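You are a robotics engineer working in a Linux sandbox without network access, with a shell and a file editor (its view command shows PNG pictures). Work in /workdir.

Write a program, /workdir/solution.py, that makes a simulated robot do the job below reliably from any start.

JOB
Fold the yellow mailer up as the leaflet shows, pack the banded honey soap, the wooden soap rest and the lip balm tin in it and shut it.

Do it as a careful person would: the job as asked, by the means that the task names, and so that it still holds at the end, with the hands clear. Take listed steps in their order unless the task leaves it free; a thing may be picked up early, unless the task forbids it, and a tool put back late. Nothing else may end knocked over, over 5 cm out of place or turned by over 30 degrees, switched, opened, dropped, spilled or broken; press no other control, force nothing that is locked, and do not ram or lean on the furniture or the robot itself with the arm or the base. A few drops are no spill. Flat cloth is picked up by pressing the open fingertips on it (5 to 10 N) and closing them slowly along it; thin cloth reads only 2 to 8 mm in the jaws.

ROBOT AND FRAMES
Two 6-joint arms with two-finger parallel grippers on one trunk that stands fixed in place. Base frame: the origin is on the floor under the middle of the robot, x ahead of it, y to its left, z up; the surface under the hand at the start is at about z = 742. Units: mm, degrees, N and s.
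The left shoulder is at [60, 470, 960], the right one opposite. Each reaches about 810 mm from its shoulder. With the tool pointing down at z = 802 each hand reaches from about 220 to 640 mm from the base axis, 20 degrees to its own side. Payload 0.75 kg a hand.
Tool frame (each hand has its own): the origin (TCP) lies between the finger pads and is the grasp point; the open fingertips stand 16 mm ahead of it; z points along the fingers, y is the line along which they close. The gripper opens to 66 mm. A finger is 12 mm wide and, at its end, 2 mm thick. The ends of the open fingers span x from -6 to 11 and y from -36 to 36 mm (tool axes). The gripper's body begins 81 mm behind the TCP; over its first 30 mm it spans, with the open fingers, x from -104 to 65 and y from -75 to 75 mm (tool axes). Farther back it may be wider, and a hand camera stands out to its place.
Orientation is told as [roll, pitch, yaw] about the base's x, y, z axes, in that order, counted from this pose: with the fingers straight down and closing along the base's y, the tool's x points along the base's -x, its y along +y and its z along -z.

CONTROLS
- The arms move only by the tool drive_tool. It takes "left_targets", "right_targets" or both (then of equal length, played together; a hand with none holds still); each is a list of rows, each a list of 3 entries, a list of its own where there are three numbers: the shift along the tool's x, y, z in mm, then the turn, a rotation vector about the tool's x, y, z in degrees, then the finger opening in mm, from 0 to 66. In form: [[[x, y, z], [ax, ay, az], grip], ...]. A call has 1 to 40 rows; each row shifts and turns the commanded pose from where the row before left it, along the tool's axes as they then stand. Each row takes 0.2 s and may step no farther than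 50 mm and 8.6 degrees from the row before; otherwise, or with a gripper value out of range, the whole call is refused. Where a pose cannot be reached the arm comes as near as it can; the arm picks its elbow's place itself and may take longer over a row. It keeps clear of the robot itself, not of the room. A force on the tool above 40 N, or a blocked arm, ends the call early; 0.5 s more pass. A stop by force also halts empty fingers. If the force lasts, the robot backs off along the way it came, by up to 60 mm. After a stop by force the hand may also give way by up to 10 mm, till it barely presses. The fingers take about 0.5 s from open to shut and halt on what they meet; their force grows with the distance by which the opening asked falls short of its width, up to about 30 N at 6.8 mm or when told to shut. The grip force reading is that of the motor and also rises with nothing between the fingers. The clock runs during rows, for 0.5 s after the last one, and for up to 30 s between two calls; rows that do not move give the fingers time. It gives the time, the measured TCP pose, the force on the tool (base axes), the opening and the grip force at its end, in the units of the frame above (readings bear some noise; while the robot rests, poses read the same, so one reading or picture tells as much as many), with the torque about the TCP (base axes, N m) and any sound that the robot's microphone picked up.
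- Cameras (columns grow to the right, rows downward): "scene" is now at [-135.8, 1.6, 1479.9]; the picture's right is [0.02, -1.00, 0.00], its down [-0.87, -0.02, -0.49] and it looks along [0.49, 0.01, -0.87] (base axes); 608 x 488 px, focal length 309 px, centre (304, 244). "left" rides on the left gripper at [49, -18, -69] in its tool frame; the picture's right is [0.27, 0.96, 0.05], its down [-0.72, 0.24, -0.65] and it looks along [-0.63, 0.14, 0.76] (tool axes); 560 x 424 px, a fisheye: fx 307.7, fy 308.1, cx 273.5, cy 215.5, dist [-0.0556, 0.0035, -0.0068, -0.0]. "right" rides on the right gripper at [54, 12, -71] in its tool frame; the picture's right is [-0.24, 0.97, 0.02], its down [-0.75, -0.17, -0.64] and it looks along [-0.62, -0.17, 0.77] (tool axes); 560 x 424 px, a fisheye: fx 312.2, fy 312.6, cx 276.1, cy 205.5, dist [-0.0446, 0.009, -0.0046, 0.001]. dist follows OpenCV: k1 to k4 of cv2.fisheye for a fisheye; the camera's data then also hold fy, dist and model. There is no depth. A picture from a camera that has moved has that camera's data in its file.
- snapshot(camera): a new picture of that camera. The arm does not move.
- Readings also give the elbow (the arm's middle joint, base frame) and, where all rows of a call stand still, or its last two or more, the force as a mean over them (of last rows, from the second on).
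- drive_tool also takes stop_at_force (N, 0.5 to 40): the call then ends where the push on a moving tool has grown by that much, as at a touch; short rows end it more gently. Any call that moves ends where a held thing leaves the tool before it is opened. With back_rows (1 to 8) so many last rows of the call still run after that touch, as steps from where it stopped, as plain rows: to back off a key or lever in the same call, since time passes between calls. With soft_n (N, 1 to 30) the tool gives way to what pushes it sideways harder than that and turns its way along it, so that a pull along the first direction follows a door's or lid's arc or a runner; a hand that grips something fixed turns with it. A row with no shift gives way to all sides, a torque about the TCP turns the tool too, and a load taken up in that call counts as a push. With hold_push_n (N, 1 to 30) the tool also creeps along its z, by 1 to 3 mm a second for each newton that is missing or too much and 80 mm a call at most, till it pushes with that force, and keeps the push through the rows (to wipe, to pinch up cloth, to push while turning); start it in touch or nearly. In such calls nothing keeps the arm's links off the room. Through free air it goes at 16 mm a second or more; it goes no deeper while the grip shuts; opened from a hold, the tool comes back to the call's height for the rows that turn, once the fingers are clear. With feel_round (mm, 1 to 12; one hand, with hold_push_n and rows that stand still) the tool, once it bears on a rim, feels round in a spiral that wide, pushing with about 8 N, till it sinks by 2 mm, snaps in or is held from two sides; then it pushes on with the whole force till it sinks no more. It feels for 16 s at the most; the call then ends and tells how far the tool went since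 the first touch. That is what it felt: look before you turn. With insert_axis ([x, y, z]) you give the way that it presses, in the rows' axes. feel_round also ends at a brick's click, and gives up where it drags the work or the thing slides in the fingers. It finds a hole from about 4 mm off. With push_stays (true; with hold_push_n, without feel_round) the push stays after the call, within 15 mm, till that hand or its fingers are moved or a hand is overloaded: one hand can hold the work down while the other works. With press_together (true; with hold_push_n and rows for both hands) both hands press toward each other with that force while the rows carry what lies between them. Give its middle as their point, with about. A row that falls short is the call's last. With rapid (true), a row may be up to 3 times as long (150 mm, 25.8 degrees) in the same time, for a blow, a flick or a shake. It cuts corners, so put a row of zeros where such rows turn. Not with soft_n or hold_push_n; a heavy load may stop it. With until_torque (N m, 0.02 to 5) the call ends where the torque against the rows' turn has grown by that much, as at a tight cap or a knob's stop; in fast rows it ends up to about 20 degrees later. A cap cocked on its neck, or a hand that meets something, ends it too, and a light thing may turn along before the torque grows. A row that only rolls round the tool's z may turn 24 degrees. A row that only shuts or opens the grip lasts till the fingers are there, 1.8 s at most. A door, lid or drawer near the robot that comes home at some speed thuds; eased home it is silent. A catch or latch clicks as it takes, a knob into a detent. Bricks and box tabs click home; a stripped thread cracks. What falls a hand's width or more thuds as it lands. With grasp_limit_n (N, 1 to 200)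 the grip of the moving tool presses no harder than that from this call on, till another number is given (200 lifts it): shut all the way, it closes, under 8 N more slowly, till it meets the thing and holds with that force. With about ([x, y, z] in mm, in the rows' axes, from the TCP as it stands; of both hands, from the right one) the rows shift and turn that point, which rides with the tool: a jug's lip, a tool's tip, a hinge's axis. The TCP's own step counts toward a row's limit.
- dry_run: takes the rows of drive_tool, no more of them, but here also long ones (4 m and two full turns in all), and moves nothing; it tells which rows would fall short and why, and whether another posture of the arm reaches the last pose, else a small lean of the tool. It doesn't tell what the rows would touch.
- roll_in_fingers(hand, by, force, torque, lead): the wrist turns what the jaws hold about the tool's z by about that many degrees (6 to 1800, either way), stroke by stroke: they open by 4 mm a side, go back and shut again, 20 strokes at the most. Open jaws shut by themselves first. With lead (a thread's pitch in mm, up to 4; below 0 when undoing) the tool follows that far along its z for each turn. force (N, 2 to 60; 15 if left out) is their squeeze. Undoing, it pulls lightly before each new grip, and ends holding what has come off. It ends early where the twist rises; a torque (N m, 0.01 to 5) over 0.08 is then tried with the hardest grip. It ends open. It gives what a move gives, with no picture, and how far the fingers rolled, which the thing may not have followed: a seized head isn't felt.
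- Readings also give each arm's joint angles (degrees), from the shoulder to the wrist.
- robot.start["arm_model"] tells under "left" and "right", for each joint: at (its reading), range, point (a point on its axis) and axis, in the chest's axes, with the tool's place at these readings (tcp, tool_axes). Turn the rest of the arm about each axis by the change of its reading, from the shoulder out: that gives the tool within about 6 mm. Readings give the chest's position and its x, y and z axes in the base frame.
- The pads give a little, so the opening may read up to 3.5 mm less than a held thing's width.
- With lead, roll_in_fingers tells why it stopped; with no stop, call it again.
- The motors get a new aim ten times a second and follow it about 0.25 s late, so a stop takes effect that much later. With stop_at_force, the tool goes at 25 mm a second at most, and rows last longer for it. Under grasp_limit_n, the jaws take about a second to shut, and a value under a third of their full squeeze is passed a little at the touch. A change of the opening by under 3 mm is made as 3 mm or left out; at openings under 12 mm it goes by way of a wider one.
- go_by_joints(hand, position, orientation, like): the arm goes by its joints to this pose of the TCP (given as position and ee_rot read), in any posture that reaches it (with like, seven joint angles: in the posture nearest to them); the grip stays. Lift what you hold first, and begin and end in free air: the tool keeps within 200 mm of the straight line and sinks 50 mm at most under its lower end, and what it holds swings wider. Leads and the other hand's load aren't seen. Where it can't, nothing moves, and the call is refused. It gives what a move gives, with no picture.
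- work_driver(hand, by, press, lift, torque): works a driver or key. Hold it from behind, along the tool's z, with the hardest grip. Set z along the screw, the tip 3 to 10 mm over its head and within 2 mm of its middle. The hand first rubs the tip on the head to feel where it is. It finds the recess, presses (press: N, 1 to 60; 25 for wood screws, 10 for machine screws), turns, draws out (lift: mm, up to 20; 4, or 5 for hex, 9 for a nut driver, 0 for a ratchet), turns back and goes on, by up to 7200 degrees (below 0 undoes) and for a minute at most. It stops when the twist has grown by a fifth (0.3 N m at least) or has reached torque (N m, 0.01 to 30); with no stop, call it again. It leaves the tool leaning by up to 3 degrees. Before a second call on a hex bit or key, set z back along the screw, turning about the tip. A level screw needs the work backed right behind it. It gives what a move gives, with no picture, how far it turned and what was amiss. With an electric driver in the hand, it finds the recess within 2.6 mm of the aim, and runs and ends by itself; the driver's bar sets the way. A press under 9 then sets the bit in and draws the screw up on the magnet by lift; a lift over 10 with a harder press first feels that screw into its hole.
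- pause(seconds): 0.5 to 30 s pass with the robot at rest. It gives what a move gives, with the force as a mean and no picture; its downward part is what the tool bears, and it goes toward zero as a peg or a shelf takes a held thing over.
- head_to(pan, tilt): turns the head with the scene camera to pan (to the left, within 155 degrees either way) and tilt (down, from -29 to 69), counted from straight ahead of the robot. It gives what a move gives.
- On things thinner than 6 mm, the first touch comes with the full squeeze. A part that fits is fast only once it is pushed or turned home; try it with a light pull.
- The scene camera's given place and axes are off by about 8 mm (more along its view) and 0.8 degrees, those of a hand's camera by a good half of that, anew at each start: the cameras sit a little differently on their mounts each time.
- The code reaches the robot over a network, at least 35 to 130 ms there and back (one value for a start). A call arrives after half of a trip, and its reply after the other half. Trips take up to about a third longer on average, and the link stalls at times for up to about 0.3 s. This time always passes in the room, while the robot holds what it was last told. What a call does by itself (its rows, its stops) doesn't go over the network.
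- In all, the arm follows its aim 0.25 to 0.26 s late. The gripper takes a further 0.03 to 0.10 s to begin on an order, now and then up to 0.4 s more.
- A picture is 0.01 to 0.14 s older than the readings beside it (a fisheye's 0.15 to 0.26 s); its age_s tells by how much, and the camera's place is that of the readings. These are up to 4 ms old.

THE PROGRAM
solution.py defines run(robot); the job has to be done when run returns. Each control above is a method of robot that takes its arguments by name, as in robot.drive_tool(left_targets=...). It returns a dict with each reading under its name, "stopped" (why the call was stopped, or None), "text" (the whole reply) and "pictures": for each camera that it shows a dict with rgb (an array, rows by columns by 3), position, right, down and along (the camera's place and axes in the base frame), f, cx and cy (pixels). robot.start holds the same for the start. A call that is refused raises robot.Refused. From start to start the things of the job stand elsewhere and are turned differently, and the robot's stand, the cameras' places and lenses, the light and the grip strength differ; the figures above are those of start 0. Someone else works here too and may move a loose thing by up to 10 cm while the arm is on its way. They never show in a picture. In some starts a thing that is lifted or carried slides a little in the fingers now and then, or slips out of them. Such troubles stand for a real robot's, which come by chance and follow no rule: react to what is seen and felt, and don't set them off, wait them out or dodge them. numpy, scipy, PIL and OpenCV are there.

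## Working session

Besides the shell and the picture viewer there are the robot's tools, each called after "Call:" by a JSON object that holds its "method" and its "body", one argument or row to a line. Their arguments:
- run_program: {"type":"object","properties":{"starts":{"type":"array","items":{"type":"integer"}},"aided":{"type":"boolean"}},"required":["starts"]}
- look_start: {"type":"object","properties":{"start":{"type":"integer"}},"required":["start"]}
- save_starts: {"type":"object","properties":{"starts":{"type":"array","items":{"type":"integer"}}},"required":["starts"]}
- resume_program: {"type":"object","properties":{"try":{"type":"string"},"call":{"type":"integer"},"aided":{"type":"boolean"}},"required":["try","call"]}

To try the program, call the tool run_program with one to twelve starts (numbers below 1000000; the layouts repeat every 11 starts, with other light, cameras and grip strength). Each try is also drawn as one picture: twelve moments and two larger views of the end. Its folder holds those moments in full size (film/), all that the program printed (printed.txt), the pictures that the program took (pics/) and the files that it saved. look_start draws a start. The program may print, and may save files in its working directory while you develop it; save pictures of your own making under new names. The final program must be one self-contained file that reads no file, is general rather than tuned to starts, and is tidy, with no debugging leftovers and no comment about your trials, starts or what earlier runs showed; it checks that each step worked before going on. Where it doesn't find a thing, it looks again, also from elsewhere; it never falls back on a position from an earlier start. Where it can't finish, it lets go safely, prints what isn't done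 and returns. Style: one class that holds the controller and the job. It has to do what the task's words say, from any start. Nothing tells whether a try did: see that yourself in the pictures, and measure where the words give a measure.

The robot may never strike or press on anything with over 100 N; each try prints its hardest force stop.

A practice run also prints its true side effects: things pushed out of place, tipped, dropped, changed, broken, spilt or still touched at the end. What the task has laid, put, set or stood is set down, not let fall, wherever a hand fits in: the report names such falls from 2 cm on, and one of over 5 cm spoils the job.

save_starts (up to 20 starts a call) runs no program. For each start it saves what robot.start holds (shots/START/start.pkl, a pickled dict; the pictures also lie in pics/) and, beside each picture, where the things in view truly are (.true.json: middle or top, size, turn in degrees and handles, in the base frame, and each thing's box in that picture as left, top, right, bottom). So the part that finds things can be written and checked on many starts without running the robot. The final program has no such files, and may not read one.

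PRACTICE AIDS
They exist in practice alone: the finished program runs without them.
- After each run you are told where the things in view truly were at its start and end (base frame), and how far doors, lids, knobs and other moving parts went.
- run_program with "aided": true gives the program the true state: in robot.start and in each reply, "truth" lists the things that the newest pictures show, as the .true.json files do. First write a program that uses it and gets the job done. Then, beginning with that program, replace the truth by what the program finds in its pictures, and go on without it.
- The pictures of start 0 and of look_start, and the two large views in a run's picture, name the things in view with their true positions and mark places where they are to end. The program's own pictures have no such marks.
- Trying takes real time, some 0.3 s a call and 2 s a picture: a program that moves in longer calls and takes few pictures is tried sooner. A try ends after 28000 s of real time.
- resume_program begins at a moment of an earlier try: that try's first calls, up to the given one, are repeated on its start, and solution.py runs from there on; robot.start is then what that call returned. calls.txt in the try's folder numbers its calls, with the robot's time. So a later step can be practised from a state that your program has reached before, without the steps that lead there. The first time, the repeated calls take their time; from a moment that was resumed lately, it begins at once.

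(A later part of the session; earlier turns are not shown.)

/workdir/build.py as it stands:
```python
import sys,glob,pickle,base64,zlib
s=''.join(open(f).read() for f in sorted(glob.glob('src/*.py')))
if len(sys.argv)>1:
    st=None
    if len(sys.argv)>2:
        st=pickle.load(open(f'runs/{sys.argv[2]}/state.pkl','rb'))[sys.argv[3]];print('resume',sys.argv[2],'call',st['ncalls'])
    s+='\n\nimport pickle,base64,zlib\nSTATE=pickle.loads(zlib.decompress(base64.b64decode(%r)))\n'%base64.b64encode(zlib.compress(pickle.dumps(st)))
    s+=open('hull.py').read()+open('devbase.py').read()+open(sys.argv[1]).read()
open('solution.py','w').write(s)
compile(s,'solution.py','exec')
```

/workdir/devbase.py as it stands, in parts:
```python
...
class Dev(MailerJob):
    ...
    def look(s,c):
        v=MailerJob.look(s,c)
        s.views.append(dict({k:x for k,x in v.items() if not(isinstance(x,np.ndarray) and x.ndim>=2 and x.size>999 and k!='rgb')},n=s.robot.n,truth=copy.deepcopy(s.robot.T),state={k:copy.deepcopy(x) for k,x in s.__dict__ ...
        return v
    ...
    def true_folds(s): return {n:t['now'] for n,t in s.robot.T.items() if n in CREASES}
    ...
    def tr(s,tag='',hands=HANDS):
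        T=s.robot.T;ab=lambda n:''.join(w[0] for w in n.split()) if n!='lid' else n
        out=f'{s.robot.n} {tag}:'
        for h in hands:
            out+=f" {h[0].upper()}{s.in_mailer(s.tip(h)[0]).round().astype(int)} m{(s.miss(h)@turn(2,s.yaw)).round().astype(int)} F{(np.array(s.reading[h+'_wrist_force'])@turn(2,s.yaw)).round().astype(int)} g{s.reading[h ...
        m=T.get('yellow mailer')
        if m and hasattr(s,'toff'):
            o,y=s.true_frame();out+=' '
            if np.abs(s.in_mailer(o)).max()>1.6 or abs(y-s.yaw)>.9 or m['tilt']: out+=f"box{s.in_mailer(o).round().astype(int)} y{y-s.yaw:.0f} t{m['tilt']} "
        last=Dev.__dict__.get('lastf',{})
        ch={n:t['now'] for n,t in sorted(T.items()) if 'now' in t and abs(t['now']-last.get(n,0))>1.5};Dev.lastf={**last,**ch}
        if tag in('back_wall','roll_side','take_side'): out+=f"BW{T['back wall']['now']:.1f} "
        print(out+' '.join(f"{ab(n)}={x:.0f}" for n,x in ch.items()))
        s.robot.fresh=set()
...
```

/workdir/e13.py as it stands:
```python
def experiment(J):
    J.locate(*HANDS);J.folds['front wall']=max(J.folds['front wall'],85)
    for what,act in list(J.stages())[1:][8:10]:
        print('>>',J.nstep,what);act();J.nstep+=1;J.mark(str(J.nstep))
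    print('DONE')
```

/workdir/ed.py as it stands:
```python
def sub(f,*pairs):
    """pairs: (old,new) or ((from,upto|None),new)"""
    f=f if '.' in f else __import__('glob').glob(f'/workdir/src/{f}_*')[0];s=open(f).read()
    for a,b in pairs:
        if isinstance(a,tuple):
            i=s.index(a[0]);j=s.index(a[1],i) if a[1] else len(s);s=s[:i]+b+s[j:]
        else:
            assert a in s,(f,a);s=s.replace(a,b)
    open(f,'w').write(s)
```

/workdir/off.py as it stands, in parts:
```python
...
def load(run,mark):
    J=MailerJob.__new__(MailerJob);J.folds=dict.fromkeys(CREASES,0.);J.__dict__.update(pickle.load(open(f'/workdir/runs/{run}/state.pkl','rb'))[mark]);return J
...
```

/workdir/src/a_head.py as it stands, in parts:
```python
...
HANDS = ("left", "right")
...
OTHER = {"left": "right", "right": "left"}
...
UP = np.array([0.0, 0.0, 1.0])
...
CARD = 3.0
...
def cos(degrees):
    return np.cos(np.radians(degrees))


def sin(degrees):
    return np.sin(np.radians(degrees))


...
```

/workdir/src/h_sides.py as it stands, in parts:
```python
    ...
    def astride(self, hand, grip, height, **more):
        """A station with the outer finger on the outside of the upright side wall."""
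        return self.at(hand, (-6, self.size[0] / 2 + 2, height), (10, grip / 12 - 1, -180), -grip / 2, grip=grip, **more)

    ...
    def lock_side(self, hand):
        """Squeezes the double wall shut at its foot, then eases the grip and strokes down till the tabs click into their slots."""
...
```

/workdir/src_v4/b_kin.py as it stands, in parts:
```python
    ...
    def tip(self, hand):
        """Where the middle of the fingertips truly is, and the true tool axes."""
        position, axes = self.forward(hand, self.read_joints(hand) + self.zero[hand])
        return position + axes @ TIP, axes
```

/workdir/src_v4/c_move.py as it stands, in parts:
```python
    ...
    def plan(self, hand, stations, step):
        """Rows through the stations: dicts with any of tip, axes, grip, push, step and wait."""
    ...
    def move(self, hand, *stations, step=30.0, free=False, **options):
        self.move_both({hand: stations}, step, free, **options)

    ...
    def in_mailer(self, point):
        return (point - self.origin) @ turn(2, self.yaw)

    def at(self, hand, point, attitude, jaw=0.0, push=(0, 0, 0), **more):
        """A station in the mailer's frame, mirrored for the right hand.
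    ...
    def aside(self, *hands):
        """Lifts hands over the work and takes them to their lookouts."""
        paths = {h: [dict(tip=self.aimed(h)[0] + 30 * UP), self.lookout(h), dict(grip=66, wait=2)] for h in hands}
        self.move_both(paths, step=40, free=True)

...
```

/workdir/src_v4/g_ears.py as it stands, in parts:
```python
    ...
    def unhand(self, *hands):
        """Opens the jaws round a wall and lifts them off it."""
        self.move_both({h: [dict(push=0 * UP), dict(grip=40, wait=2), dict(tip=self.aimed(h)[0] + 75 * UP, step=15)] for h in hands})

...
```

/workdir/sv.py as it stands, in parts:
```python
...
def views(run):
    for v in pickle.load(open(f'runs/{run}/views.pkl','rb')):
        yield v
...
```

```bash
cd /workdir && cut -c1-230 runs/108_start162/printed.txt; python3 - <<'E'
import pickle
for r in ('108_start162','110_start162','107_start162'):
    V=pickle.load(open(f'runs/{r}/views.pkl','rb'))
    for v in V:
        if v['n'] in (V[4]['n'],V[-1]['n']):
            T=v['truth'];print(r,v['n'])
            for k in ('yellow mailer','left outer wall','left wall top','left inner wall','lid','left lid wing','back wall','front wall'):
                if k in T: print('  ',k,{a:b for a,b in T[k].items() if a not in('name','box','boxes','shut','open','size')})
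E
```

```text
314 loc a0.85 383,-1,1 fw85 bw62 low46 lwt1 row45 rwt3
>> 8 lock the left side
316 back_wall: R[ 26 -98  26] m[ 1 -4 -4] F[2 4 2] g2:24 <fp-0/rbe -1,fm0/rbe -0> box[ 0 -4  0] y-0 t0 BW90.5 bw=90 fw=88 lfe=93 low=45 rbe=89 rfe=94 row=45
318 loc a0.72 382,-6,1 fw85 bw90 low44 lwt3 row47 rwt1
320 roll_side: L[ -1 109  70] m[4 5 0] F[-3  5  4] g65:0 <fp-0/liw -0> box[ 3 -6  0] y0 t0 BW90.6 lbe=92 liw=11 low=90 lwt=44 rbe=91
321 roll_side: L[-1 95 48] m[5 1 2] F[0 2 4] g66:0 <fp-0/liw 0> box[ 3 -6  0] y0 t0 BW90.6 lwt=99
  !! 322 drive_tool ['stopped in row 10 (left hand): the held thing left the tool']
324 roll_side: L[-4 88 41] m[ 2 -1  1] F[ 3 -4  1] g21:1 <fp0/liw 0,fm0/lfe 3,fm0/low -1,fm15/lwt 1> BW90.6 lbe=89 lfe=89 liw=49 low=89 rbe=89
325 roll_side: L[-4 79 14] m[ 2 -2  1] F[-1  2  2] g35:2 <fp0/liw 1,fm-0/lfe 1,fm0/low -1,fm48/lwt 3> BW90.6 liw=52
  !! 326 drive_tool ['stopped in row 11 (left hand): the held thing left the tool']
328 lock_side: L[-6 95 14] m[0 1 0] F[ 1 -3 -1] g10:1 <fp-0/liw 1,fm0/lfe 2,fm0/low -1,fm42/lwt 2> box[-1  2  0] y-1 t0 liw=100 lwt=80
  !! 329 drive_tool ['heard: click, click']
329 lock_side: L[-13 101  12] m[-7  7 -8] F[ 1 -4  1] g11:1 <fp0/liw 0,fm0/low 1> box[-4  7  0] y-1 t0 lwt=82 rbe=87
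330 lock_side: L[-10  98  12] m[-4  4 -4] F[-2  1  0] g10:0 <fp-0/liw 1,fm0/lfe 2,fm-0/low -1,fm45/lwt 2> box[-2  5  0] y-1 t0 liw=98
335 loc a0.88 381,-3,-0 fw85 bw90 low88 row44 rwt2
337 _wall_top: L[-10  90  58] m[ 2 -1 -1] F[ 0 -1 18] g0:17 <fp0/low 2,fp0/lwt 0,fp0/liw 1,fm0/low 1,fm-0/lwt -0,fm-0/liw 0> liw=86 lwt=94
342 loc a0.87 381,-3,-0 fw85 bw90 low88 row44 rwt1
== mark 9 call 342 t 794.5
>> 9 lock the right side
344 ront_wall: L[-54  48  31] m[ 2  1 -1] F[-2  2  0] g2:24 <fp0/fw -1,fm-0/fw -0> box[2 2 4] y1 t0 
345 ront_wall: L[-55  50  27] m[ 1  3 -5] F[0 1 4] g2:24 <fp-0/fw -0,fm-0/fw -1> box[1 4 0] y1 t0 
347 loc a0.64 381,1,-0 fw88 bw90 row43 rwt2
349 roll_side: R[  -3 -109   72] m[ 3 -5  1] F[-3 -6  3] g66:0 <fm0/riw 0> box[5 4 0] y3 t0 BW90.7 rbe=92 riw=12 row=90 rwt=43
350 roll_side: R[ -1 -96  50] m[ 5 -1  4] F[ 0 -3  4] g66:0 <fm0/riw 0> box[5 4 0] y3 t0 BW90.7 rwt=95
  !! 351 drive_tool ['stopped in row 10 (right hand): the held thing left the tool']
353 roll_side: R[ -6 -88  43] m[0 0 3] F[3 4 1] g22:1 <fp-0/row 1,fp15/rwt 2,fm-0/riw 0> box[3 1 0] y2 t0 BW90.6 rbe=89 rfe=90 riw=44 row=88 rwt=98
354 roll_side: R[ -5 -80  15] m[1 1 2] F[-2 -4  2] g35:2 <fp0/rfe 2,fp0/row -1,fm-0/riw 1> box[3 1 0] y2 t0 BW90.6 riw=51
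  !! 355 drive_tool ['stopped in row 11 (right hand): the held thing left the tool']
357 lock_side: R[ -6 -94  17] m[0 0 3] F[ 1  3 -1] g9:8 <fp0/rfe 2,fp0/row -0,fp45/rwt 2,fm0/riw -1> box[2 0 0] y2 t0 riw=109 rwt=71
  !! 358 drive_tool ['heard: click, click']
358 lock_side: R[-14 -97  16] m[-8 -3 -4] F[1 3 3] g10:2 <fp0/rfe 2,fp0/row -1,fp39/rwt 2,fm-0/riw 1> box[-2 -4  0] y-0 t0 riw=100 rwt=80
359 lock_side: R[-11 -96  14] m[-5 -2 -2] F[-1 -2  2] g10:2 <fp0/rfe 2,fp-0/row -1,fp42/rwt 2,fm-0/riw 1> box[-1 -3  0] y1 t0 
364 loc a0.96 380,-1,-0 fw89 bw90 row88
366 _wall_top: R[-12 -89  58] m[ 0  1 -1] F[-1  0 17] g0:17 <fp0/row 2,fp0/rwt -0,fp0/riw -0,fm-0/row 2,fm-0/rwt 0,fm-0/riw 0> riw=86 rwt=95
371 loc a0.94 380,-1,-0 fw88 bw90 row88
== mark 10 call 371 t 866.9
DONE
.                                                                                                                                                                                                                                     
108_start162 318
   yellow mailer {'centre': [385.0, -4.0, 737.0], 'yaw': -89.0, 'tilt': 0, 'foot_top_z': [736.0, 739.0]}
   left outer wall {'centre': [382.0, 116.0, 757.0], 'moves': 'turns', 'axis': [1.0, 0.03, 0.0], 'pivot': [383.0, 96.0, 737.0], 'now': 44.9, 'shut_open': [90.0, 0.0]}
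   left wall top {'centre': [381.0, 138.0, 779.0], 'moves': 'turns', 'axis': [1.0, 0.03, 0.0], 'pivot': [381.0, 136.0, 777.0], 'now': 1.4, 'shut_open': [90.0, 0.0]}
   left inner wall {'centre': [382.0, 156.0, 801.0], 'handles': [[382.0, 169.0, 815.0]], 'moves': 'turns', 'axis': [1.0, 0.01, 0.0], 'pivot': [383.0, 137.0, 781.0], 'now': 1.4, 'shut_open': [90.0, 0.0]}
   lid {'centre': [439.0, -3.0, 846.0], 'moves': 'turns', 'axis': [0.01, -1.0, 0.0], 'pivot': [439.0, -3.0, 793.0], 'now': -1.1, 'shut_open': [90.0, 0.0]}
   left lid wing {'centre': [487.0, 108.0, 834.0], 'handles': [[492.0, 127.0, 844.0]], 'moves': 'turns', 'axis': [0.47, 0.01, 0.88], 'pivot': [487.0, 88.0, 832.0], 'now': 0.0, 'shut_open': [90.0, 0.0]}
   back wall {'centre': [439.0, -3.0, 765.0], 'moves': 'turns', 'axis': [0.01, -1.0, 0.0], 'pivot': [439.0, -3.0, 737.0], 'now': 90.5, 'shut_open': [90.0, 0.0]}
   front wall {'centre': [329.0, -4.0, 765.0], 'moves': 'turns', 'axis': [-0.01, 1.0, 0.0], 'pivot': [330.0, -4.0, 737.0], 'now': 88.2, 'shut_open': [90.0, 0.0]}
108_start162 371
   yellow mailer {'centre': [382.0, 0.0, 737.0], 'yaw': -90.0, 'tilt': 0, 'foot_top_z': [736.0, 739.0]}
   left outer wall {'centre': [383.0, 96.0, 765.0], 'moves': 'turns', 'axis': [1.0, 0.0, 0.0], 'pivot': [383.0, 96.0, 737.0], 'now': 89.5, 'shut_open': [90.0, 0.0]}
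   left wall top {'centre': [383.0, 93.0, 793.0], 'moves': 'turns', 'axis': [1.0, 0.0, 0.0], 'pivot': [383.0, 97.0, 793.0], 'now': 93.1, 'shut_open': [90.0, 0.0]}
   left inner wall {'centre': [383.0, 89.0, 765.0], 'handles': [[383.0, 89.0, 746.0]], 'moves': 'turns', 'axis': [1.0, 0.0, 0.0], 'pivot': [383.0, 90.0, 793.0], 'now': 86.2, 'shut_open': [90.0, 0.0]}
   lid {'centre': [437.0, -1.0, 846.0], 'moves': 'turns', 'axis': [0.0, -1.0, 0.0], 'pivot': [436.0, -1.0, 793.0], 'now': -0.8, 'shut_open': [90.0, 0.0]}
   left lid wing {'centre': [437.0, 105.0, 846.0], 'handles': [[437.0, 124.0, 857.0]], 'moves': 'turns', 'axis': [0.0, 0.0, 1.0], 'pivot': [437.0, 85.0, 844.0], 'now': 0.0, 'shut_open': [90.0, 0.0]}
   back wall {'centre': [437.0, -1.0, 765.0], 'moves': 'turns', 'axis': [0.0, -1.0, 0.0], 'pivot': [437.0, -1.0, 737.0], 'now': 90.6, 'shut_open': [90.0, 0.0]}
   front wall {'centre': [328.0, 0.0, 765.0], 'moves': 'turns', 'axis': [0.0, 1.0, 0.0], 'pivot': [328.0, 0.0, 737.0], 'now': 89.4, 'shut_open': [90.0, 0.0]}
110_start162 325
   yellow mailer {'centre': [391.0, -4.0, 737.0], 'yaw': -90.0, 'tilt': 0, 'foot_top_z': [736.0, 739.0]}
   left outer wall {'centre': [389.0, 115.0, 757.0], 'moves': 'turns', 'axis': [1.0, 0.02, 0.0], 'pivot': [389.0, 95.0, 737.0], 'now': 45.0, 'shut_open': [90.0, 0.0]}
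   left wall top {'centre': [388.0, 137.0, 779.0], 'moves': 'turns', 'axis': [1.0, 0.02, 0.0], 'pivot': [388.0, 134.0, 777.0], 'now': 1.4, 'shut_open': [90.0, 0.0]}
   left inner wall {'centre': [390.0, 156.0, 801.0], 'handles': [[390.0, 169.0, 816.0]], 'moves': 'turns', 'axis': [1.0, 0.0, 0.0], 'pivot': [390.0, 137.0, 781.0], 'now': 1.3, 'shut_open': [90.0, 0.0]}
   lid {'centre': [445.0, -4.0, 846.0], 'moves': 'turns', 'axis': [0.0, -1.0, 0.0], 'pivot': [445.0, -4.0, 793.0], 'now': -1.1, 'shut_open': [90.0, 0.0]}
   left lid wing {'centre': [493.0, 106.0, 834.0], 'handles': [[498.0, 125.0, 844.0]], 'moves': 'turns', 'axis': [0.46, 0.01, 0.89], 'pivot': [492.0, 86.0, 833.0], 'now': 0.0, 'shut_open': [90.0, 0.0]}
   back wall {'centre': [445.0, -4.0, 765.0], 'moves': 'turns', 'axis': [0.0, -1.0, 0.0], 'pivot': [445.0, -4.0, 737.0], 'now': 90.8, 'shut_open': [90.0, 0.0]}
   front wall {'centre': [335.0, -4.0, 765.0], 'moves': 'turns', 'axis': [0.0, 1.0, 0.0], 'pivot': [336.0, -4.0, 737.0], 'now': 88.0, 'shut_open': [90.0, 0.0]}
110_start162 351
   yellow mailer {'centre': [388.0, 0.0, 737.0], 'yaw': -92.0, 'tilt': 0, 'foot_top_z': [736.0, 739.0]}
   left outer wall {'centre': [391.0, 114.0, 759.0], 'moves': 'turns', 'axis': [1.0, -0.03, 0.0], 'pivot': [390.0, 96.0, 737.0], 'now': 51.6, 'shut_open': [90.0, 0.0]}
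   left wall top {'centre': [391.0, 130.0, 784.0], 'moves': 'turns', 'axis': [1.0, -0.03, 0.0], 'pivot': [391.0, 131.0, 781.0], 'now': 50.8, 'shut_open': [90.0, 0.0]}
   left inner wall {'centre': [391.0, 102.0, 793.0], 'handles': [[390.0, 83.0, 797.0]], 'moves': 'turns', 'axis': [1.0, -0.03, 0.0], 'pivot': [391.0, 129.0, 787.0], 'now': 65.9, 'shut_open': [90.0, 0.0]}
   lid {'centre': [465.0, -2.0, 844.0], 'moves': 'turns', 'axis': [-0.03, -1.0, 0.0], 'pivot': [454.0, -2.0, 792.0], 'now': -0.9, 'shut_open': [90.0, 0.0]}
   left lid wing {'centre': [468.0, 103.0, 844.0], 'handles': [[472.0, 122.0, 855.0]], 'moves': 'turns', 'axis': [0.22, -0.01, 0.98], 'pivot': [467.0, 83.0, 842.0], 'now': -1.2, 'shut_open': [90.0, 0.0]}
   back wall {'centre': [448.0, -2.0, 765.0], 'moves': 'turns', 'axis': [-0.03, -1.0, 0.0], 'pivot': [442.0, -2.0, 737.0], 'now': 78.4, 'shut_open': [90.0, 0.0]}
   front wall {'centre': [335.0, -4.0, 765.0], 'moves': 'turns', 'axis': [0.0, 1.0, 0.0], 'pivot': [336.0, -4.0, 737.0], 'now': 88.0, 'shut_open': [90.0, 0.0]}
107_start162 325
   yellow mailer {'centre': [390.0, -3.0, 737.0], 'yaw': -90.0, 'tilt': 0, 'foot_top_z': [736.0, 739.0]}
   left outer wall {'centre': [389.0, 115.0, 757.0], 'moves': 'turns', 'axis': [1.0, 0.02, 0.0], 'pivot': [389.0, 95.0, 737.0], 'now': 45.0, 'shut_open': [90.0, 0.0]}
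   left wall top {'centre': [388.0, 137.0, 779.0], 'moves': 'turns', 'axis': [1.0, 0.02, 0.0], 'pivot': [388.0, 134.0, 777.0], 'now': 1.4, 'shut_open': [90.0, 0.0]}
   left inner wall {'centre': [390.0, 156.0, 801.0], 'handles': [[389.0, 170.0, 816.0]], 'moves': 'turns', 'axis': [1.0, 0.0, 0.0], 'pivot': [390.0, 138.0, 781.0], 'now': 1.4, 'shut_open': [90.0, 0.0]}
   lid {'centre': [444.0, -3.0, 846.0], 'moves': 'turns', 'axis': [0.0, -1.0, 0.0], 'pivot': [444.0, -3.0, 793.0], 'now': -1.1, 'shut_open': [90.0, 0.0]}
   left lid wing {'centre': [493.0, 106.0, 834.0], 'handles': [[498.0, 125.0, 844.0]], 'moves': 'turns', 'axis': [0.46, 0.01, 0.89], 'pivot': [492.0, 86.0, 833.0], 'now': 0.0, 'shut_open': [90.0, 0.0]}
   back wall {'centre': [444.0, -3.0, 765.0], 'moves': 'turns', 'axis': [0.0, -1.0, 0.0], 'pivot': [445.0, -3.0, 737.0], 'now': 90.8, 'shut_open': [90.0, 0.0]}
   front wall {'centre': [334.0, -3.0, 765.0], 'moves': 'turns', 'axis': [0.0, 1.0, 0.0], 'pivot': [335.0, -3.0, 737.0], 'now': 88.0, 'shut_open': [90.0, 0.0]}
107_start162 383
   yellow mailer {'centre': [386.0, 4.0, 737.0], 'yaw': -91.0, 'tilt': 0, 'foot_top_z': [736.0, 739.0]}
   left outer wall {'centre': [388.0, 101.0, 765.0], 'moves': 'turns', 'axis': [1.0, -0.02, 0.0], 'pivot': [388.0, 101.0, 737.0], 'now': 89.6, 'shut_open': [90.0, 0.0]}
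   left wall top {'centre': [388.0, 98.0, 794.0], 'moves': 'turns', 'axis': [1.0, -0.02, 0.0], 'pivot': [388.0, 101.0, 793.0], 'now': 70.1, 'shut_open': [90.0, 0.0]}
   left inner wall {'centre': [387.0, 93.0, 768.0], 'handles': [[387.0, 91.0, 748.0]], 'moves': 'turns', 'axis': [1.0, -0.02, 0.0], 'pivot': [387.0, 95.0, 795.0], 'now': 106.4, 'shut_open': [90.0, 0.0]}
   lid {'centre': [456.0, 3.0, 845.0], 'moves': 'turns', 'axis': [-0.02, -1.0, 0.0], 'pivot': [448.0, 3.0, 792.0], 'now': -1.0, 'shut_open': [90.0, 0.0]}
   left lid wing {'centre': [459.0, 108.0, 845.0], 'handles': [[461.0, 127.0, 856.0]], 'moves': 'turns', 'axis': [0.16, 0.0, 0.99], 'pivot': [458.0, 88.0, 843.0], 'now': -1.2, 'shut_open': [90.0, 0.0]}
   back wall {'centre': [444.0, 3.0, 765.0], 'moves': 'turns', 'axis': [-0.02, -1.0, 0.0], 'pivot': [440.0, 3.0, 737.0], 'now': 82.1, 'shut_open': [90.0, 0.0]}
   front wall {'centre': [330.0, 5.0, 765.0], 'moves': 'turns', 'axis': [0.02, 1.0, 0.0], 'pivot': [331.0, 5.0, 737.0], 'now': 88.0, 'shut_open': [90.0, 0.0]}
```

```bash
cd /workdir
cat > e14.py <<'E'
def experiment(J):
    h='left';Dev.verbose=0
    def p(t):
        J.look('scene');F=J.true_folds();print(t,[F.get('left '+k) for k in('outer wall','wall top','inner wall','front ear','back ear','lid wing')],F.get('front wall'),F.get('back wall'),J.reading['left_grip_width'],J.reading['left_finger_force'],J.in_mailer(J.tip(h)[0]).round(),J.robot.T['yellow mailer']['tilt'],J.clicks)
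    J.reading=J.robot.start;J.grip[h]=10
    J.command[h]=J.plan(h,[J.astride(h,10,14)],4)[-1][0];p('start')
    a=J.size[1]/2
    def on(t, **more):
        point = (a - 30 * sin(t) + 28 * cos(t), J.size[0] / 2 - 3, 30 * cos(t) + 28 * sin(t) + CARD / 2)
        return J.at('right', point, (t - 66, 0, -180), **more)
    for t in (86,80,75):
        J.move('right',on(t,wait=3),step=2);p(f'ease {t}')
        J.move(h,dict(grip=6.5,wait=8));p(' 6.5')
        J.move(h,dict(grip=10,wait=8));p(' 10')
    J.move('right',on(90,push=-5*UP,wait=3),step=2);p('back')
    def lean(t,grip,**m): return J.at(h,(-6,J.size[0]/2+2+14*sin(t),14),(10,grip/12-1+t,-180),-grip/2,grip=grip,**m)
    for t in (6,12):
        J.move(h,lean(t,10,wait=8),step=3);p(f'out {t}')
        J.move(h,dict(grip=4,wait=8));p(' 4')
        J.move(h,dict(lean(0,10,push=-8*UP,wait=8),grip=4),step=3);p(' in')
        J.move(h,lean(0,10,wait=8),step=3);p(' 10')
E
python3 build.py e14.py 109_start162 rolled
```

```text
resume 109_start162 call 332
```

Call:
{"method": "resume_program", "body": {
  "try": "110_start162",
  "call": 313,
  "aided": true
}}

```text
start 162: the program ran to its end; ended at 761 s after 37 calls; force stops 0; side effects: gift right back ear is still touched; gift left side is still touched; gift left inner is still touched; picture: runs/112_start162/film.png
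truly, at the start (base frame, mm): yellow mailer middle [359.0, 61.0, 737.0], turned -83.0 degrees; banded honey soap middle [392.0, 392.0, 746.0], turned 99.0 degrees; yellow mailer inside top [363.0, 61.0, 739.0], turned -83.0 degrees; wooden soap rest middle [529.0, -192.0, 744.0], turned -116.0 degrees; lip balm tin middle [343.0, -193.0, 745.0], turned -103.0 degrees; yellow mailer right inner wall middle [381.0, -124.0, 737.0], turned to 0.0 degrees (shut 90.0, open 0.0); yellow mailer right wall top middle [377.0, -94.0, 737.0], turned to 0.0 degrees (shut 90.0, open 0.0); yellow mailer right outer wall middle [374.0, -63.0, 737.0], turned to -0.0 degrees (shut 90.0, open 0.0); yellow mailer left outer wall middle [345.0, 184.0, 737.0], turned to -0.0 degrees (shut 90.0, open 0.0); yellow mailer left back ear middle [426.0, 186.0, 737.0], turned to 0.0 degrees (shut 90.0, open 0.0); yellow mailer left wall top middle [341.0, 215.0, 737.0], turned to 0.0 degrees (shut 90.0, open 0.0); yellow mailer left inner wall middle [337.0, 246.0, 737.0], turned to 0.0 degrees (shut 90.0, open 0.0); yellow mailer right back ear middle [453.0, -46.0, 737.0], turned to 0.0 degrees (shut 90.0, open 0.0); yellow mailer right front ear middle [292.0, -65.0, 737.0], turned to -0.0 degrees (shut 90.0, open 0.0); yellow mailer left front ear middle [265.0, 167.0, 737.0], turned to -0.0 degrees (shut 90.0, open 0.0); yellow mailer back wall middle [441.0, 70.0, 737.0], turned to -0.0 degrees (shut 90.0, open 0.0)
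truly, at the end (base frame, mm): yellow mailer middle [385.0, 1.0, 737.0], turned -92.0 degrees; banded honey soap middle [392.0, 392.0, 746.0], turned 99.0 degrees; yellow mailer inside top [389.0, 1.0, 739.0], turned -92.0 degrees; wooden soap rest middle [549.0, -214.0, 744.0], turned 1.0 degrees; lip balm tin middle [341.0, -299.0, 745.0], turned -64.0 degrees; yellow mailer left outer wall middle [388.0, 98.0, 765.0], turned to 89.6 degrees (shut 90.0, open 0.0); yellow mailer left inner wall middle [388.0, 91.0, 767.0], turned to 99.1 degrees (shut 90.0, open 0.0); yellow mailer right back ear middle [412.0, -94.0, 763.0], turned to 86.6 degrees (shut 90.0, open 0.0); yellow mailer left wall top middle [388.0, 95.0, 794.0], turned to 80.4 degrees (shut 90.0, open 0.0); yellow mailer right outer wall middle [381.0, -118.0, 754.0], turned to 36.2 degrees (shut 90.0, open 0.0); yellow mailer left back ear middle [418.0, 94.0, 763.0], turned to 89.5 degrees (shut 90.0, open 0.0); yellow mailer right front ear middle [351.0, -90.0, 764.0], turned to 91.9 degrees (shut 90.0, open 0.0); yellow mailer right wall top middle [381.0, -143.0, 772.0], turned to 1.3 degrees (shut 90.0, open 0.0); yellow mailer right lid wing middle [435.0, -106.0, 846.0], turned to 0.1 degrees (shut 90.0, open 0.0); yellow mailer right inner wall middle [380.0, -167.0, 791.0], turned to 1.3 degrees (shut 90.0, open 0.0); yellow mailer back wall middle [439.0, 0.0, 765.0], turned to 91.3 degrees (shut 90.0, open 0.0)
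truly, parts that move: yellow mailer right inner wall turns from 90 (shut) to 0 (open) degrees: 0 at the start, 0 to 1.3 on the way, 1.3 at the end; yellow mailer right wall top turns from 90 (shut) to 0 (open) degrees: 0 at the start, 0 to 1.3 on the way, 1.3 at the end; yellow mailer right outer wall turns from 90 (shut) to 0 (open) degrees: -0 at the start, -0 to 43.5 on the way, 36.2 at the end; yellow mailer left outer wall turns from 90 (shut) to 0 (open) degrees: -0 at the start, -0 to 90.4 on the way, 89.6 at the end; yellow mailer left back ear turns from 90 (shut) to 0 (open) degrees: 0 at the start, 0 to 89.9 on the way, 89.5 at the end; yellow mailer left wall top turns from 90 (shut) to 0 (open) degrees: 0 at the start, 0 to 80.7 on the way, 80.4 at the end; yellow mailer left inner wall turns from 90 (shut) to 0 (open) degrees: 0 at the start, 0 to 109.4 on the way, 99.1 at the end; yellow mailer right back ear turns from 90 (shut) to 0 (open) degrees: 0 at the start, 0 to 88.6 on the way, 86.6 at the end
```

```bash
cd /workdir && cut -c1-200 $(ls -d runs/*_start162 | tail -1)/printed.txt
```

```text
start [89.9, 69.3, 109.4, None, 89.5, None] None 91.5 10.6 1.3 [-7. 95. 13.] 0 0
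ease 86 [89.8, 73.3, 106.9, None, 89.5, None] None 88.8 9.5 1.4 [-6. 97. 13.] 1 0
 6.5 [89.8, 73.5, 106.7, None, 89.5, None] None 88.6 8.7 12.2 [-6. 97. 13.] 0 0
 10 [89.8, 75.2, 105.1, None, 89.5, None] None 87.4 9.9 1.4 [-6. 98. 13.] 1 0
ease 80 [89.8, 75.3, 104.6, None, 89.5, None] None 82.8 9.9 0.9 [-6. 98. 13.] 0 0
 6.5 [90.0, 75.7, 104.6, None, 89.5, None] None 82.9 8.6 16.4 [-6. 98. 13.] 0 0
 10 [89.7, 76.0, 104.3, None, 89.7, None] None 82.6 10.4 0.2 [-7. 98. 13.] 0 0
ease 75 [89.7, 76.8, 103.1, None, 89.7, None] None 82.6 10.4 0.6 [-6. 98. 13.] 5 0
 6.5 [89.7, 77.1, 103.2, None, 89.5, None] None 82.6 8.7 15.0 [-7. 98. 12.] 5 0
 10 [89.7, 77.0, 102.9, None, 89.7, None] None 82.7 10.1 0.9 [-7. 98. 12.] 5 0
back [89.7, 77.4, 102.8, None, 89.5, None] None 91.4 10.1 0.8 [-7. 98. 12.] 1 0
out 6 [89.7, 77.5, 102.8, None, 89.5, None] None 91.4 10.4 1.2 [-8. 97.  8.] 0 0
 4 [89.7, 77.9, 102.5, None, 89.5, None] None 91.4 9.1 21.4 [-9. 97.  8.] 0 0
 in [90.0, 79.1, 101.3, None, 89.6, None] None 91.4 8.6 19.7 [-10.  97.   7.] 0 0
 10 [89.7, 79.4, 100.8, None, 89.5, None] None 91.4 9.9 0.7 [-9. 97.  5.] 0 0
out 12 [89.6, 79.1, 100.1, None, 89.5, None] None 91.4 13.5 14.3 [-14.  98.   4.] 0 0
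 4 [89.5, 79.8, 99.3, None, 89.5, None] None 91.4 12.7 24.3 [-14.  99.   4.] 0 0
  !! 366 drive_tool ['heard: click, click']
 in [90.4, 80.7, 99.6, None, 89.9, None] 88.0 91.4 8.9 23.9 [-10. 100.   4.] 0 2
 10 [89.6, 80.4, 99.1, None, 89.5, None] 88.0 91.3 10.4 1.8 [-8. 99.  5.] 0 2
.                                                                                                                                                                                                       
```

```bash
cd /workdir
python3 - <<'E'
from ed import sub
sub('h',('''    def astride(self, hand, grip, height, **more):
        """A station with the outer finger on the outside of the upright side wall."""
        return self.at(hand, (-6, self.size[0] / 2 + 2, height), (10, grip / 12 - 1, -180), -grip / 2, grip=grip, **more)
''','''    def astride(self, hand, grip, height, lean=0.0, **more):
        """A station with the outer finger on the outside of the upright side wall."""
        point = -6, self.size[0] / 2 + 2 + height * sin(lean), height
        return self.at(hand, point, (10, grip / 12 - 1 + lean, -180), -grip / 2, grip=grip, **more)
'''),
('''            if self.clicks >= wanted:
                return self.move(hand, self.astride(hand, 10, 16, step=4))
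            self.move(hand, self.astride(hand, 10, 14, step=4), dict(grip=4, wait=12), dict(grip=9.7, wait=10))
''','''            if self.clicks < wanted:
                self.work_tabs_in(hand)
            if self.clicks >= wanted:
                return self.move(hand, self.astride(hand, 10, 16, step=4))
'''),
('''    def press_wall_top(self, hand):
''','''    def work_tabs_in(self, hand):
        """Rocks the jaws on the double wall, which draws its inner half down.

        A back wall that the other hand holds up is eased meanwhile, since the inner half may hang on it."""
        holder = OTHER[hand]
        held_up = holder + " outer wall" in self.loose
        self.move(hand, self.astride(hand, 10, 22), self.astride(hand, 10, 16), step=4)
        if held_up:
            self.move(holder, self.on_back_ear(holder, 85, wait=3), step=2)
        self.move(hand, self.astride(hand, 10, 16, lean=7, wait=4), dict(grip=4, wait=6),
                  dict(self.astride(hand, 10, 16, push=-8 * UP, wait=5), grip=4), self.astride(hand, 10, 16, wait=6), step=3)
        if held_up:
            self.move(holder, self.on_back_ear(holder, 90, push=-5 * UP, wait=1), step=2)

    def press_wall_top(self, hand):
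'''),
('''    def draw_back_wall(self, hand):
        """Takes a back ear and turns it down onto the base, which sets the back wall upright."""
        a = self.size[1] / 2

        def on(t, **more):
            point = (a - 30 * sin(t) + 28 * cos(t), self.size[0] / 2 - 3, 30 * cos(t) + 28 * sin(t) + CARD / 2)
            return self.at(hand, point, (t - 66, 0, -180), **more)
        now = self.folds["back wall"]
        above = on(now, grip=44)
        self.move(hand, dict(above, tip=above["tip"] + 70 * UP), on(now, step=15), free=True)
        self.move(hand, dict(grip=0, wait=2), on(90, push=-5 * UP, wait=1), step=3)
''','''    def on_back_ear(self, hand, angle, **more):
        """A station at a back ear that is folded in, with the back wall at this angle."""
        u, z = self.size[1] / 2 - 30 * sin(angle) + 28 * cos(angle), 30 * cos(angle) + 28 * sin(angle) + CARD / 2
        return self.at(hand, (u, self.size[0] / 2 - 3, z), (angle - 66, 0, -180), **more)

    def draw_back_wall(self, hand):
        """Takes a back ear and turns it down onto the base, which sets the back wall upright."""
        ear = self.on_back_ear(hand, self.folds["back wall"], grip=44)
        self.move(hand, dict(ear, tip=ear["tip"] + 70 * UP), dict(ear, step=15), free=True)
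        self.move(hand, dict(grip=0, wait=2), self.on_back_ear(hand, 90, push=-5 * UP, wait=1), step=3)
'''))
E
sed -i "s/if tag in('back_wall','roll_side','take_side')/if tag in('back_wall','roll_side','take_side','k_tabs_in','lock_side')/" devbase.py
python3 build.py e13.py 101_start162 8
```

```text
resume 101_start162 call 318
```

Call:
{"method": "resume_program", "body": {
  "try": "101_start162",
  "call": 296,
  "aided": true
}}

```text
start 162: the program ran to its end; ended at 835 s after 66 calls; force stops 0; side effects: none; picture: runs/113_start162/film.png
truly, at the start (base frame, mm): yellow mailer middle [359.0, 61.0, 737.0], turned -83.0 degrees; banded honey soap middle [392.0, 392.0, 746.0], turned 99.0 degrees; yellow mailer inside top [363.0, 61.0, 739.0], turned -83.0 degrees; wooden soap rest middle [529.0, -192.0, 744.0], turned -116.0 degrees; lip balm tin middle [343.0, -193.0, 745.0], turned -103.0 degrees; yellow mailer right inner wall middle [381.0, -124.0, 737.0], turned to 0.0 degrees (shut 90.0, open 0.0); yellow mailer right wall top middle [377.0, -94.0, 737.0], turned to 0.0 degrees (shut 90.0, open 0.0); yellow mailer right outer wall middle [374.0, -63.0, 737.0], turned to -0.0 degrees (shut 90.0, open 0.0); yellow mailer left outer wall middle [345.0, 184.0, 737.0], turned to -0.0 degrees (shut 90.0, open 0.0); yellow mailer left back ear middle [426.0, 186.0, 737.0], turned to 0.0 degrees (shut 90.0, open 0.0); yellow mailer left wall top middle [341.0, 215.0, 737.0], turned to 0.0 degrees (shut 90.0, open 0.0); yellow mailer left inner wall middle [337.0, 246.0, 737.0], turned to 0.0 degrees (shut 90.0, open 0.0); yellow mailer right back ear middle [453.0, -46.0, 737.0], turned to 0.0 degrees (shut 90.0, open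 0.0); yellow mailer right front ear middle [292.0, -65.0, 737.0], turned to -0.0 degrees (shut 90.0, open 0.0); yellow mailer left front ear middle [265.0, 167.0, 737.0], turned to -0.0 degrees (shut 90.0, open 0.0); yellow mailer back wall middle [441.0, 70.0, 737.0], turned to -0.0 degrees (shut 90.0, open 0.0)
truly, at the end (base frame, mm): yellow mailer middle [388.0, 1.0, 737.0], turned -91.0 degrees; banded honey soap middle [392.0, 392.0, 746.0], turned 99.0 degrees; yellow mailer inside top [392.0, 1.0, 739.0], turned -91.0 degrees; wooden soap rest middle [549.0, -214.0, 744.0], turned 1.0 degrees; lip balm tin middle [341.0, -299.0, 745.0], turned -64.0 degrees; yellow mailer right lid wing middle [441.0, -105.0, 846.0], turned to 0.1 degrees (shut 90.0, open 0.0); yellow mailer left lid wing middle [443.0, 106.0, 846.0], turned to -1.4 degrees (shut 90.0, open 0.0); yellow mailer left wall top middle [389.0, 94.0, 793.0], turned to 93.0 degrees (shut 90.0, open 0.0); yellow mailer right wall top middle [387.0, -92.0, 793.0], turned to 92.8 degrees (shut 90.0, open 0.0); yellow mailer left outer wall middle [389.0, 98.0, 765.0], turned to 89.5 degrees (shut 90.0, open 0.0); yellow mailer right outer wall middle [387.0, -96.0, 765.0], turned to 89.5 degrees (shut 90.0, open 0.0); yellow mailer left inner wall middle [389.0, 91.0, 765.0], turned to 86.3 degrees (shut 90.0, open 0.0); yellow mailer right inner wall middle [387.0, -89.0, 765.0], turned to 86.5 degrees (shut 90.0, open 0.0); yellow mailer tuck flap middle [442.0, 0.0, 923.0], turned to -0.0 degrees (shut 90.0, open 0.0); yellow mailer lid middle [442.0, 0.0, 846.0], turned to -0.8 degrees (shut 90.0, open 0.0); yellow mailer front wall middle [333.0, 2.0, 765.0], turned to 89.4 degrees (shut 90.0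, open 0.0)
truly, parts that move: yellow mailer right inner wall turns from 90 (shut) to 0 (open) degrees: 0 at the start, 0 to 108.5 on the way, 86.5 at the end; yellow mailer right wall top turns from 90 (shut) to 0 (open) degrees: 0 at the start, 0 to 98.8 on the way, 92.8 at the end; yellow mailer right outer wall turns from 90 (shut) to 0 (open) degrees: -0 at the start, -0 to 90.5 on the way, 89.5 at the end; yellow mailer left outer wall turns from 90 (shut) to 0 (open) degrees: -0 at the start, -0 to 90.5 on the way, 89.5 at the end; yellow mailer left back ear turns from 90 (shut) to 0 (open) degrees: 0 at the start, 0 to 91.4 on the way, 89.5 at the end; yellow mailer left wall top turns from 90 (shut) to 0 (open) degrees: 0 at the start, 0 to 97.7 on the way, 93 at the end; yellow mailer left inner wall turns from 90 (shut) to 0 (open) degrees: 0 at the start, 0 to 108.4 on the way, 86.3 at the end; yellow mailer right back ear turns from 90 (shut) to 0 (open) degrees: 0 at the start, 0 to 91.1 on the way, 89.5 at the end
```

```bash
cd /workdir && grep -v "held thing" $(ls -d runs/*_start162 | tail -1)/printed.txt | sed 's/<[^>]*>//' | cut -c1-170
```

```text
321 loc a0.85 388,-3,1 fw84 bw63 low46 lwt1 row44 rwt3
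>> 8 lock the left side
323 back_wall: R[ 27 -96  32] m[ 2 -1  2] F[2 3 3] g2:24  BW91.0 bw=91 fw=88 lbe=91 lfe=94 low=45 rbe=88 rfe=92 row=44
325 loc a0.72 389,-5,0 fw85 bw90 low44 lwt3 row45 rwt2
327 roll_side: L[  1 110  72] m[7 7 2] F[-2  7  5] g65:0  box[ 5 -6  0] y-0 t0 BW91.1 liw=13 llw=-5 low=90 lwt=34 rbe=90
328 roll_side: L[ 3 95 51] m[9 1 4] F[0 2 5] g66:0  box[ 5 -6  0] y-0 t0 BW91.1 liw=44 llw=-2 lwt=68
331 roll_side: L[-5 90 38] m[ 1  1 -2] F[ 3 -5  1] g22:1  BW91.1 lbe=89 lfe=90 liw=56 low=89 lwt=96
332 roll_side: L[-6 81 10] m[ 0  0 -3] F[-1  1  2] g36:0  BW91.1 liw=54 lwt=98
335 lock_side: L[-8 95 10] m[-2  1 -4] F[ 2 -3  0] g8:20  box[-2  2  0] y-0 t0 BW91.1 liw=108 lwt=72 rbe=89
336 lock_side: L[-15 102   7] m[ -9   8 -13] F[ 2 -3  1] g10:2  box[-7  8  0] y-0 t0 BW91.1 liw=106 lwt=74
337 k_tabs_in: L[ -8 101   8] m[-2  7 -8] F[-1  1  1] g10:1  box[-3  8  1] y-1 t0 BW91.1 liw=104 rbe=87 row=41
338 k_tabs_in: R[ 22 -89  33] m[-6  5  1] F[-3 -1  9] g2:24  box[-4  6  2] y-2 t2 BW91.1 liw=102 lwt=78 row=39
  !! 339 drive_tool ['heard: click, click']
339 k_tabs_in: L[-8 99  6] m[ -2   5 -10] F[0 1 0] g10:2  box[-3  6  0] y-1 t0 BW91.1 liw=99 lwt=81
340 k_tabs_in: R[ 22 -90  31] m[-3  4  1] F[1 2 8] g2:24  box[-3  5  0] y-1 t0 BW91.1 
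341 lock_side: L[-8 98  6] m[ -2   4 -10] F[ 0  0 -1] g10:1  box[-3  5  0] y-1 t0 BW91.1 
346 loc a0.88 386,-1,-1 fw84 bw91 low88 row41 rwt0
348 _wall_top: L[-13  89  58] m[-1 -1 -1] F[ 0  0 19] g0:17  liw=86 low=90 lwt=94
353 loc a0.90 386,-1,-1 fw85 bw91 low88 row41 rwt1
== mark 9 call 353 t 754.9
>> 9 lock the right side
355 ront_wall: L[-54  48  31] m[2 0 0] F[-1  3 -1] g2:24  box[3 1 6] y1 t0 
356 ront_wall: L[-56  48  26] m[ 0  1 -5] F[0 0 2] g2:24  
358 loc a0.68 386,1,-1 fw88 bw90 row40 rwt2
360 roll_side: R[  -3 -109   70] m[ 3 -5 -1] F[-2 -6  3] g65:0  box[6 6 0] y3 t0 BW91.1 rbe=90 riw=11 row=90 rwt=44
361 roll_side: R[ -2 -95  48] m[4 0 2] F[-1 -3  4] g66:0  box[6 6 0] y3 t0 BW91.1 rwt=99
364 roll_side: R[ -7 -87  40] m[-1  2  0] F[2 3 0] g20:2  box[2 2 0] y1 t0 BW91.1 rfe=90 riw=50
365 roll_side: R[ -4 -79  14] m[2 2 1] F[-1  0  3] g37:0  box[4 3 0] y2 t0 BW91.1 riw=52 row=89
368 lock_side: R[ -7 -93  16] m[-1  2  2] F[ 0  2 -1] g8:19  box[2 1 0] y1 t0 BW91.1 riw=108 rwt=72
369 lock_side: R[-15 -97  12] m[-9 -3 -8] F[0 3 2] g11:2  box[-2 -3  0] y0 t0 BW91.1 riw=100 rwt=80
  !! 370 drive_tool ['heard: click, click']
370 k_tabs_in: R[-11 -95  13] m[-5 -1 -3] F[-2 -1  1] g10:1  box[-1 -2  1] y0 t0 BW91.1 
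371 k_tabs_in: R[ -6 -95  11] m[ 0 -1 -5] F[-2 -2  1] g10:1  box[-1 -2  0] y0 t0 BW90.8 riw=98 rwt=82
372 lock_side: R[ -6 -95  11] m[ 0 -1 -5] F[-2 -1  1] g10:1  box[-1 -2  0] y0 t0 BW90.8 
377 loc a0.96 385,-1,-1 fw89 bw90 row88
379 _wall_top: R[-12 -89  58] m[ 0  1 -1] F[ 1  2 15] g0:17  riw=87 rwt=94
384 loc a0.95 385,0,-1 fw89 bw90 row88
== mark 10 call 384 t 834.9
DONE
.                                                                                                                                                                         
```

```bash
cd /workdir
cat > e14.py <<'E'
def experiment(J):
    h='left';J.reading=J.robot.start;J.grip[h]=10
    J.command[h]=J.plan(h,[J.astride(h,10,14)],4)[-1][0]
    J.lock_side(h);J.unhand(*HANDS);J.aside(*HANDS);J.look('scene');J.tr('end');print(J.clicks)
E
python3 build.py e14.py 109_start162 rolled
```

```text
resume 109_start162 call 332
```

Call:
{"method": "resume_program", "body": {
  "try": "110_start162",
  "call": 313,
  "aided": true
}}

```text
start 162: the program ran to its end; ended at 777 s after 20 calls; force stops 0; side effects: none; picture: runs/114_start162/film.png
truly, at the start (base frame, mm): yellow mailer middle [359.0, 61.0, 737.0], turned -83.0 degrees; banded honey soap middle [392.0, 392.0, 746.0], turned 99.0 degrees; yellow mailer inside top [363.0, 61.0, 739.0], turned -83.0 degrees; wooden soap rest middle [529.0, -192.0, 744.0], turned -116.0 degrees; lip balm tin middle [343.0, -193.0, 745.0], turned -103.0 degrees; yellow mailer right inner wall middle [381.0, -124.0, 737.0], turned to 0.0 degrees (shut 90.0, open 0.0); yellow mailer right wall top middle [377.0, -94.0, 737.0], turned to 0.0 degrees (shut 90.0, open 0.0); yellow mailer right outer wall middle [374.0, -63.0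, 737.0], turned to -0.0 degrees (shut 90.0, open 0.0); yellow mailer left outer wall middle [345.0, 184.0, 737.0], turned to -0.0 degrees (shut 90.0, open 0.0); yellow mailer left back ear middle [426.0, 186.0, 737.0], turned to 0.0 degrees (shut 90.0, open 0.0); yellow mailer left wall top middle [341.0, 215.0, 737.0], turned to 0.0 degrees (shut 90.0, open 0.0); yellow mailer left inner wall middle [337.0, 246.0, 737.0], turned to 0.0 degrees (shut 90.0, open 0.0); yellow mailer right back ear middle [453.0, -46.0, 737.0], turned to 0.0 degrees (shut 90.0, open 0.0); yellow mailer right front ear middle [292.0, -65.0, 737.0], turned to -0.0 degrees (shut 90.0, open 0.0); yellow mailer left front ear middle [265.0, 167.0, 737.0], turned to -0.0 degrees (shut 90.0, open 0.0); yellow mailer back wall middle [441.0, 70.0, 737.0], turned to -0.0 degrees (shut 90.0, open 0.0)
truly, at the end (base frame, mm): yellow mailer middle [389.0, -1.0, 737.0], turned -91.0 degrees; banded honey soap middle [392.0, 392.0, 746.0], turned 99.0 degrees; yellow mailer inside top [393.0, -1.0, 739.0], turned -91.0 degrees; wooden soap rest middle [549.0, -214.0, 744.0], turned 1.0 degrees; lip balm tin middle [341.0, -299.0, 745.0], turned -64.0 degrees; yellow mailer right inner wall middle [386.0, -167.0, 794.0], turned to 1.3 degrees (shut 90.0, open 0.0); yellow mailer right wall top middle [387.0, -144.0, 774.0], turned to 1.2 degrees (shut 90.0, open 0.0); yellow mailer right lid wing middle [440.0, -107.0, 846.0], turned to 0.1 degrees (shut 90.0, open 0.0); yellow mailer left lid wing middle [444.0, 103.0, 846.0], turned to -1.2 degrees (shut 90.0, open 0.0); yellow mailer left wall top middle [391.0, 92.0, 794.0], turned to 79.7 degrees (shut 90.0, open 0.0); yellow mailer right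 outer wall middle [387.0, -119.0, 754.0], turned to 38.0 degrees (shut 90.0, open 0.0); yellow mailer left outer wall middle [391.0, 96.0, 765.0], turned to 89.6 degrees (shut 90.0, open 0.0); yellow mailer right front ear middle [356.0, -93.0, 764.0], turned to 91.8 degrees (shut 90.0, open 0.0); yellow mailer left inner wall middle [391.0, 89.0, 767.0], turned to 99.4 degrees (shut 90.0, open 0.0); yellow mailer right back ear middle [418.0, -96.0, 763.0], turned to 86.9 degrees (shut 90.0, open 0.0); yellow mailer tuck flap middle [441.0, -2.0, 923.0], turned to -0.0 degrees (shut 90.0, open 0.0)
truly, parts that move: yellow mailer right inner wall turns from 90 (shut) to 0 (open) degrees: 0 at the start, 0 to 1.3 on the way, 1.3 at the end; yellow mailer right wall top turns from 90 (shut) to 0 (open) degrees: 0 at the start, 0 to 1.3 on the way, 1.2 at the end; yellow mailer right outer wall turns from 90 (shut) to 0 (open) degrees: -0 at the start, -0 to 43.5 on the way, 38 at the end; yellow mailer left outer wall turns from 90 (shut) to 0 (open) degrees: -0 at the start, -0 to 90 on the way, 89.6 at the end; yellow mailer left back ear turns from 90 (shut) to 0 (open) degrees: 0 at the start, 0 to 89.5 on the way, 89.5 at the end; yellow mailer left wall top turns from 90 (shut) to 0 (open) degrees: 0 at the start, 0 to 79.8 on the way, 79.7 at the end; yellow mailer left inner wall turns from 90 (shut) to 0 (open) degrees: 0 at the start, 0 to 110.6 on the way, 99.4 at the end; yellow mailer right back ear turns from 90 (shut) to 0 (open) degrees: 0 at the start, 0 to 88.6 on the way, 86.9 at the end
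```

```bash
cd /workdir && grep -v "held thing" $(ls -d runs/*_start162 | tail -1)/printed.txt | sed 's/<[^>]*>//' | cut -c1-170; python3 build.py
```

```text
333 lock_side: L[-8 97  7] m[-2  3 -7] F[ 3 -4 -2] g11:1  box[-2  2  0] y-0 t0 BW91.5 bw=92 lbe=90 liw=111 low=90 lwt=70 rbe=88 rfe=92 row=43
334 lock_side: L[-14 101   9] m[ -8   7 -11] F[ 1 -4  2] g11:1  box[-6  7  0] y-0 t0 BW91.5 
335 k_tabs_in: L[-10 100   9] m[-4  6 -7] F[0 1 2] g10:1  box[-4  7  0] y-1 t0 BW91.5 fw=88 row=40
336 k_tabs_in: R[ 21 -90  32] m[-7  4  0] F[-1 -2  1] g2:24  box[-4  6  3] y-1 t3 BW90.1 liw=108 lwt=72 rbe=86
337 k_tabs_in: L[-8 98  8] m[-2  4 -8] F[-1  1  0] g11:0  box[-1  4  0] y-1 t0 BW90.1 liw=103 lwt=77
338 k_tabs_in: R[ 22 -92  30] m[-2  2  1] F[2 4 6] g2:24  box[-1  4  0] y-1 t0 BW90.1 
339 lock_side: L[-12  98  10] m[-6  4 -9] F[ 0 -2  1] g11:1  box[-3  4  0] y-1 t0 BW90.1 
340 k_tabs_in: L[-5 97 11] m[ 1  3 -5] F[-2  3  1] g10:2  box[0 3 0] y-2 t0 BW90.1 
341 k_tabs_in: R[ 25 -94  32] m[-3  1  0] F[-4 -4  6] g2:24  box[0 3 0] y-2 t0 BW90.1 row=38
342 k_tabs_in: L[-10  98   6] m[ -4   4 -10] F[0 0 0] g10:0  box[-3  5  0] y-1 t0 BW86.9 bw=87 liw=101 lwt=79
343 k_tabs_in: R[ 22 -91  30] m[-2  3  0] F[1 2 2] g2:23  box[-2  4  0] y-1 t0 BW91.4 bw=91
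344 lock_side: L[-17  99   7] m[-11   5 -14] F[ 0 -3  2] g11:2  box[-6  5  0] y-0 t0 BW91.4 
345 k_tabs_in: L[-6 98 10] m[ 0  4 -6] F[-1  3  0] g10:2  box[0 4 1] y-2 t1 BW91.4 
346 k_tabs_in: R[ 25 -92  32] m[-3  2  0] F[-3 -1  5] g2:24  box[1 4 2] y-2 t2 BW91.4 
  !! 347 drive_tool ['heard: click, click']
347 k_tabs_in: L[-7 98  7] m[-1  4 -9] F[ 1 -1  0] g10:1  box[-1  4  0] y-1 t0 BW87.3 bw=87
348 k_tabs_in: R[ 23 -91  30] m[-2  3  0] F[4 4 5] g2:24  box[-1  4  0] y-1 t0 BW91.4 bw=91
349 lock_side: L[-7 98  7] m[-1  3 -9] F[ 1 -2  1] g10:0  box[-1  4  0] y-1 t0 BW91.4 
352 end: L[-51 267 164] m[ 0  0 -1] F[ 2 -1  0] g66:0  R[ -56 -262  164] m[ 0  1 -1] F[3 2 1] g66:0 <> box[-1  4  0] y-1 t0 liw=99
2
.                                                                                                                                                                         
```

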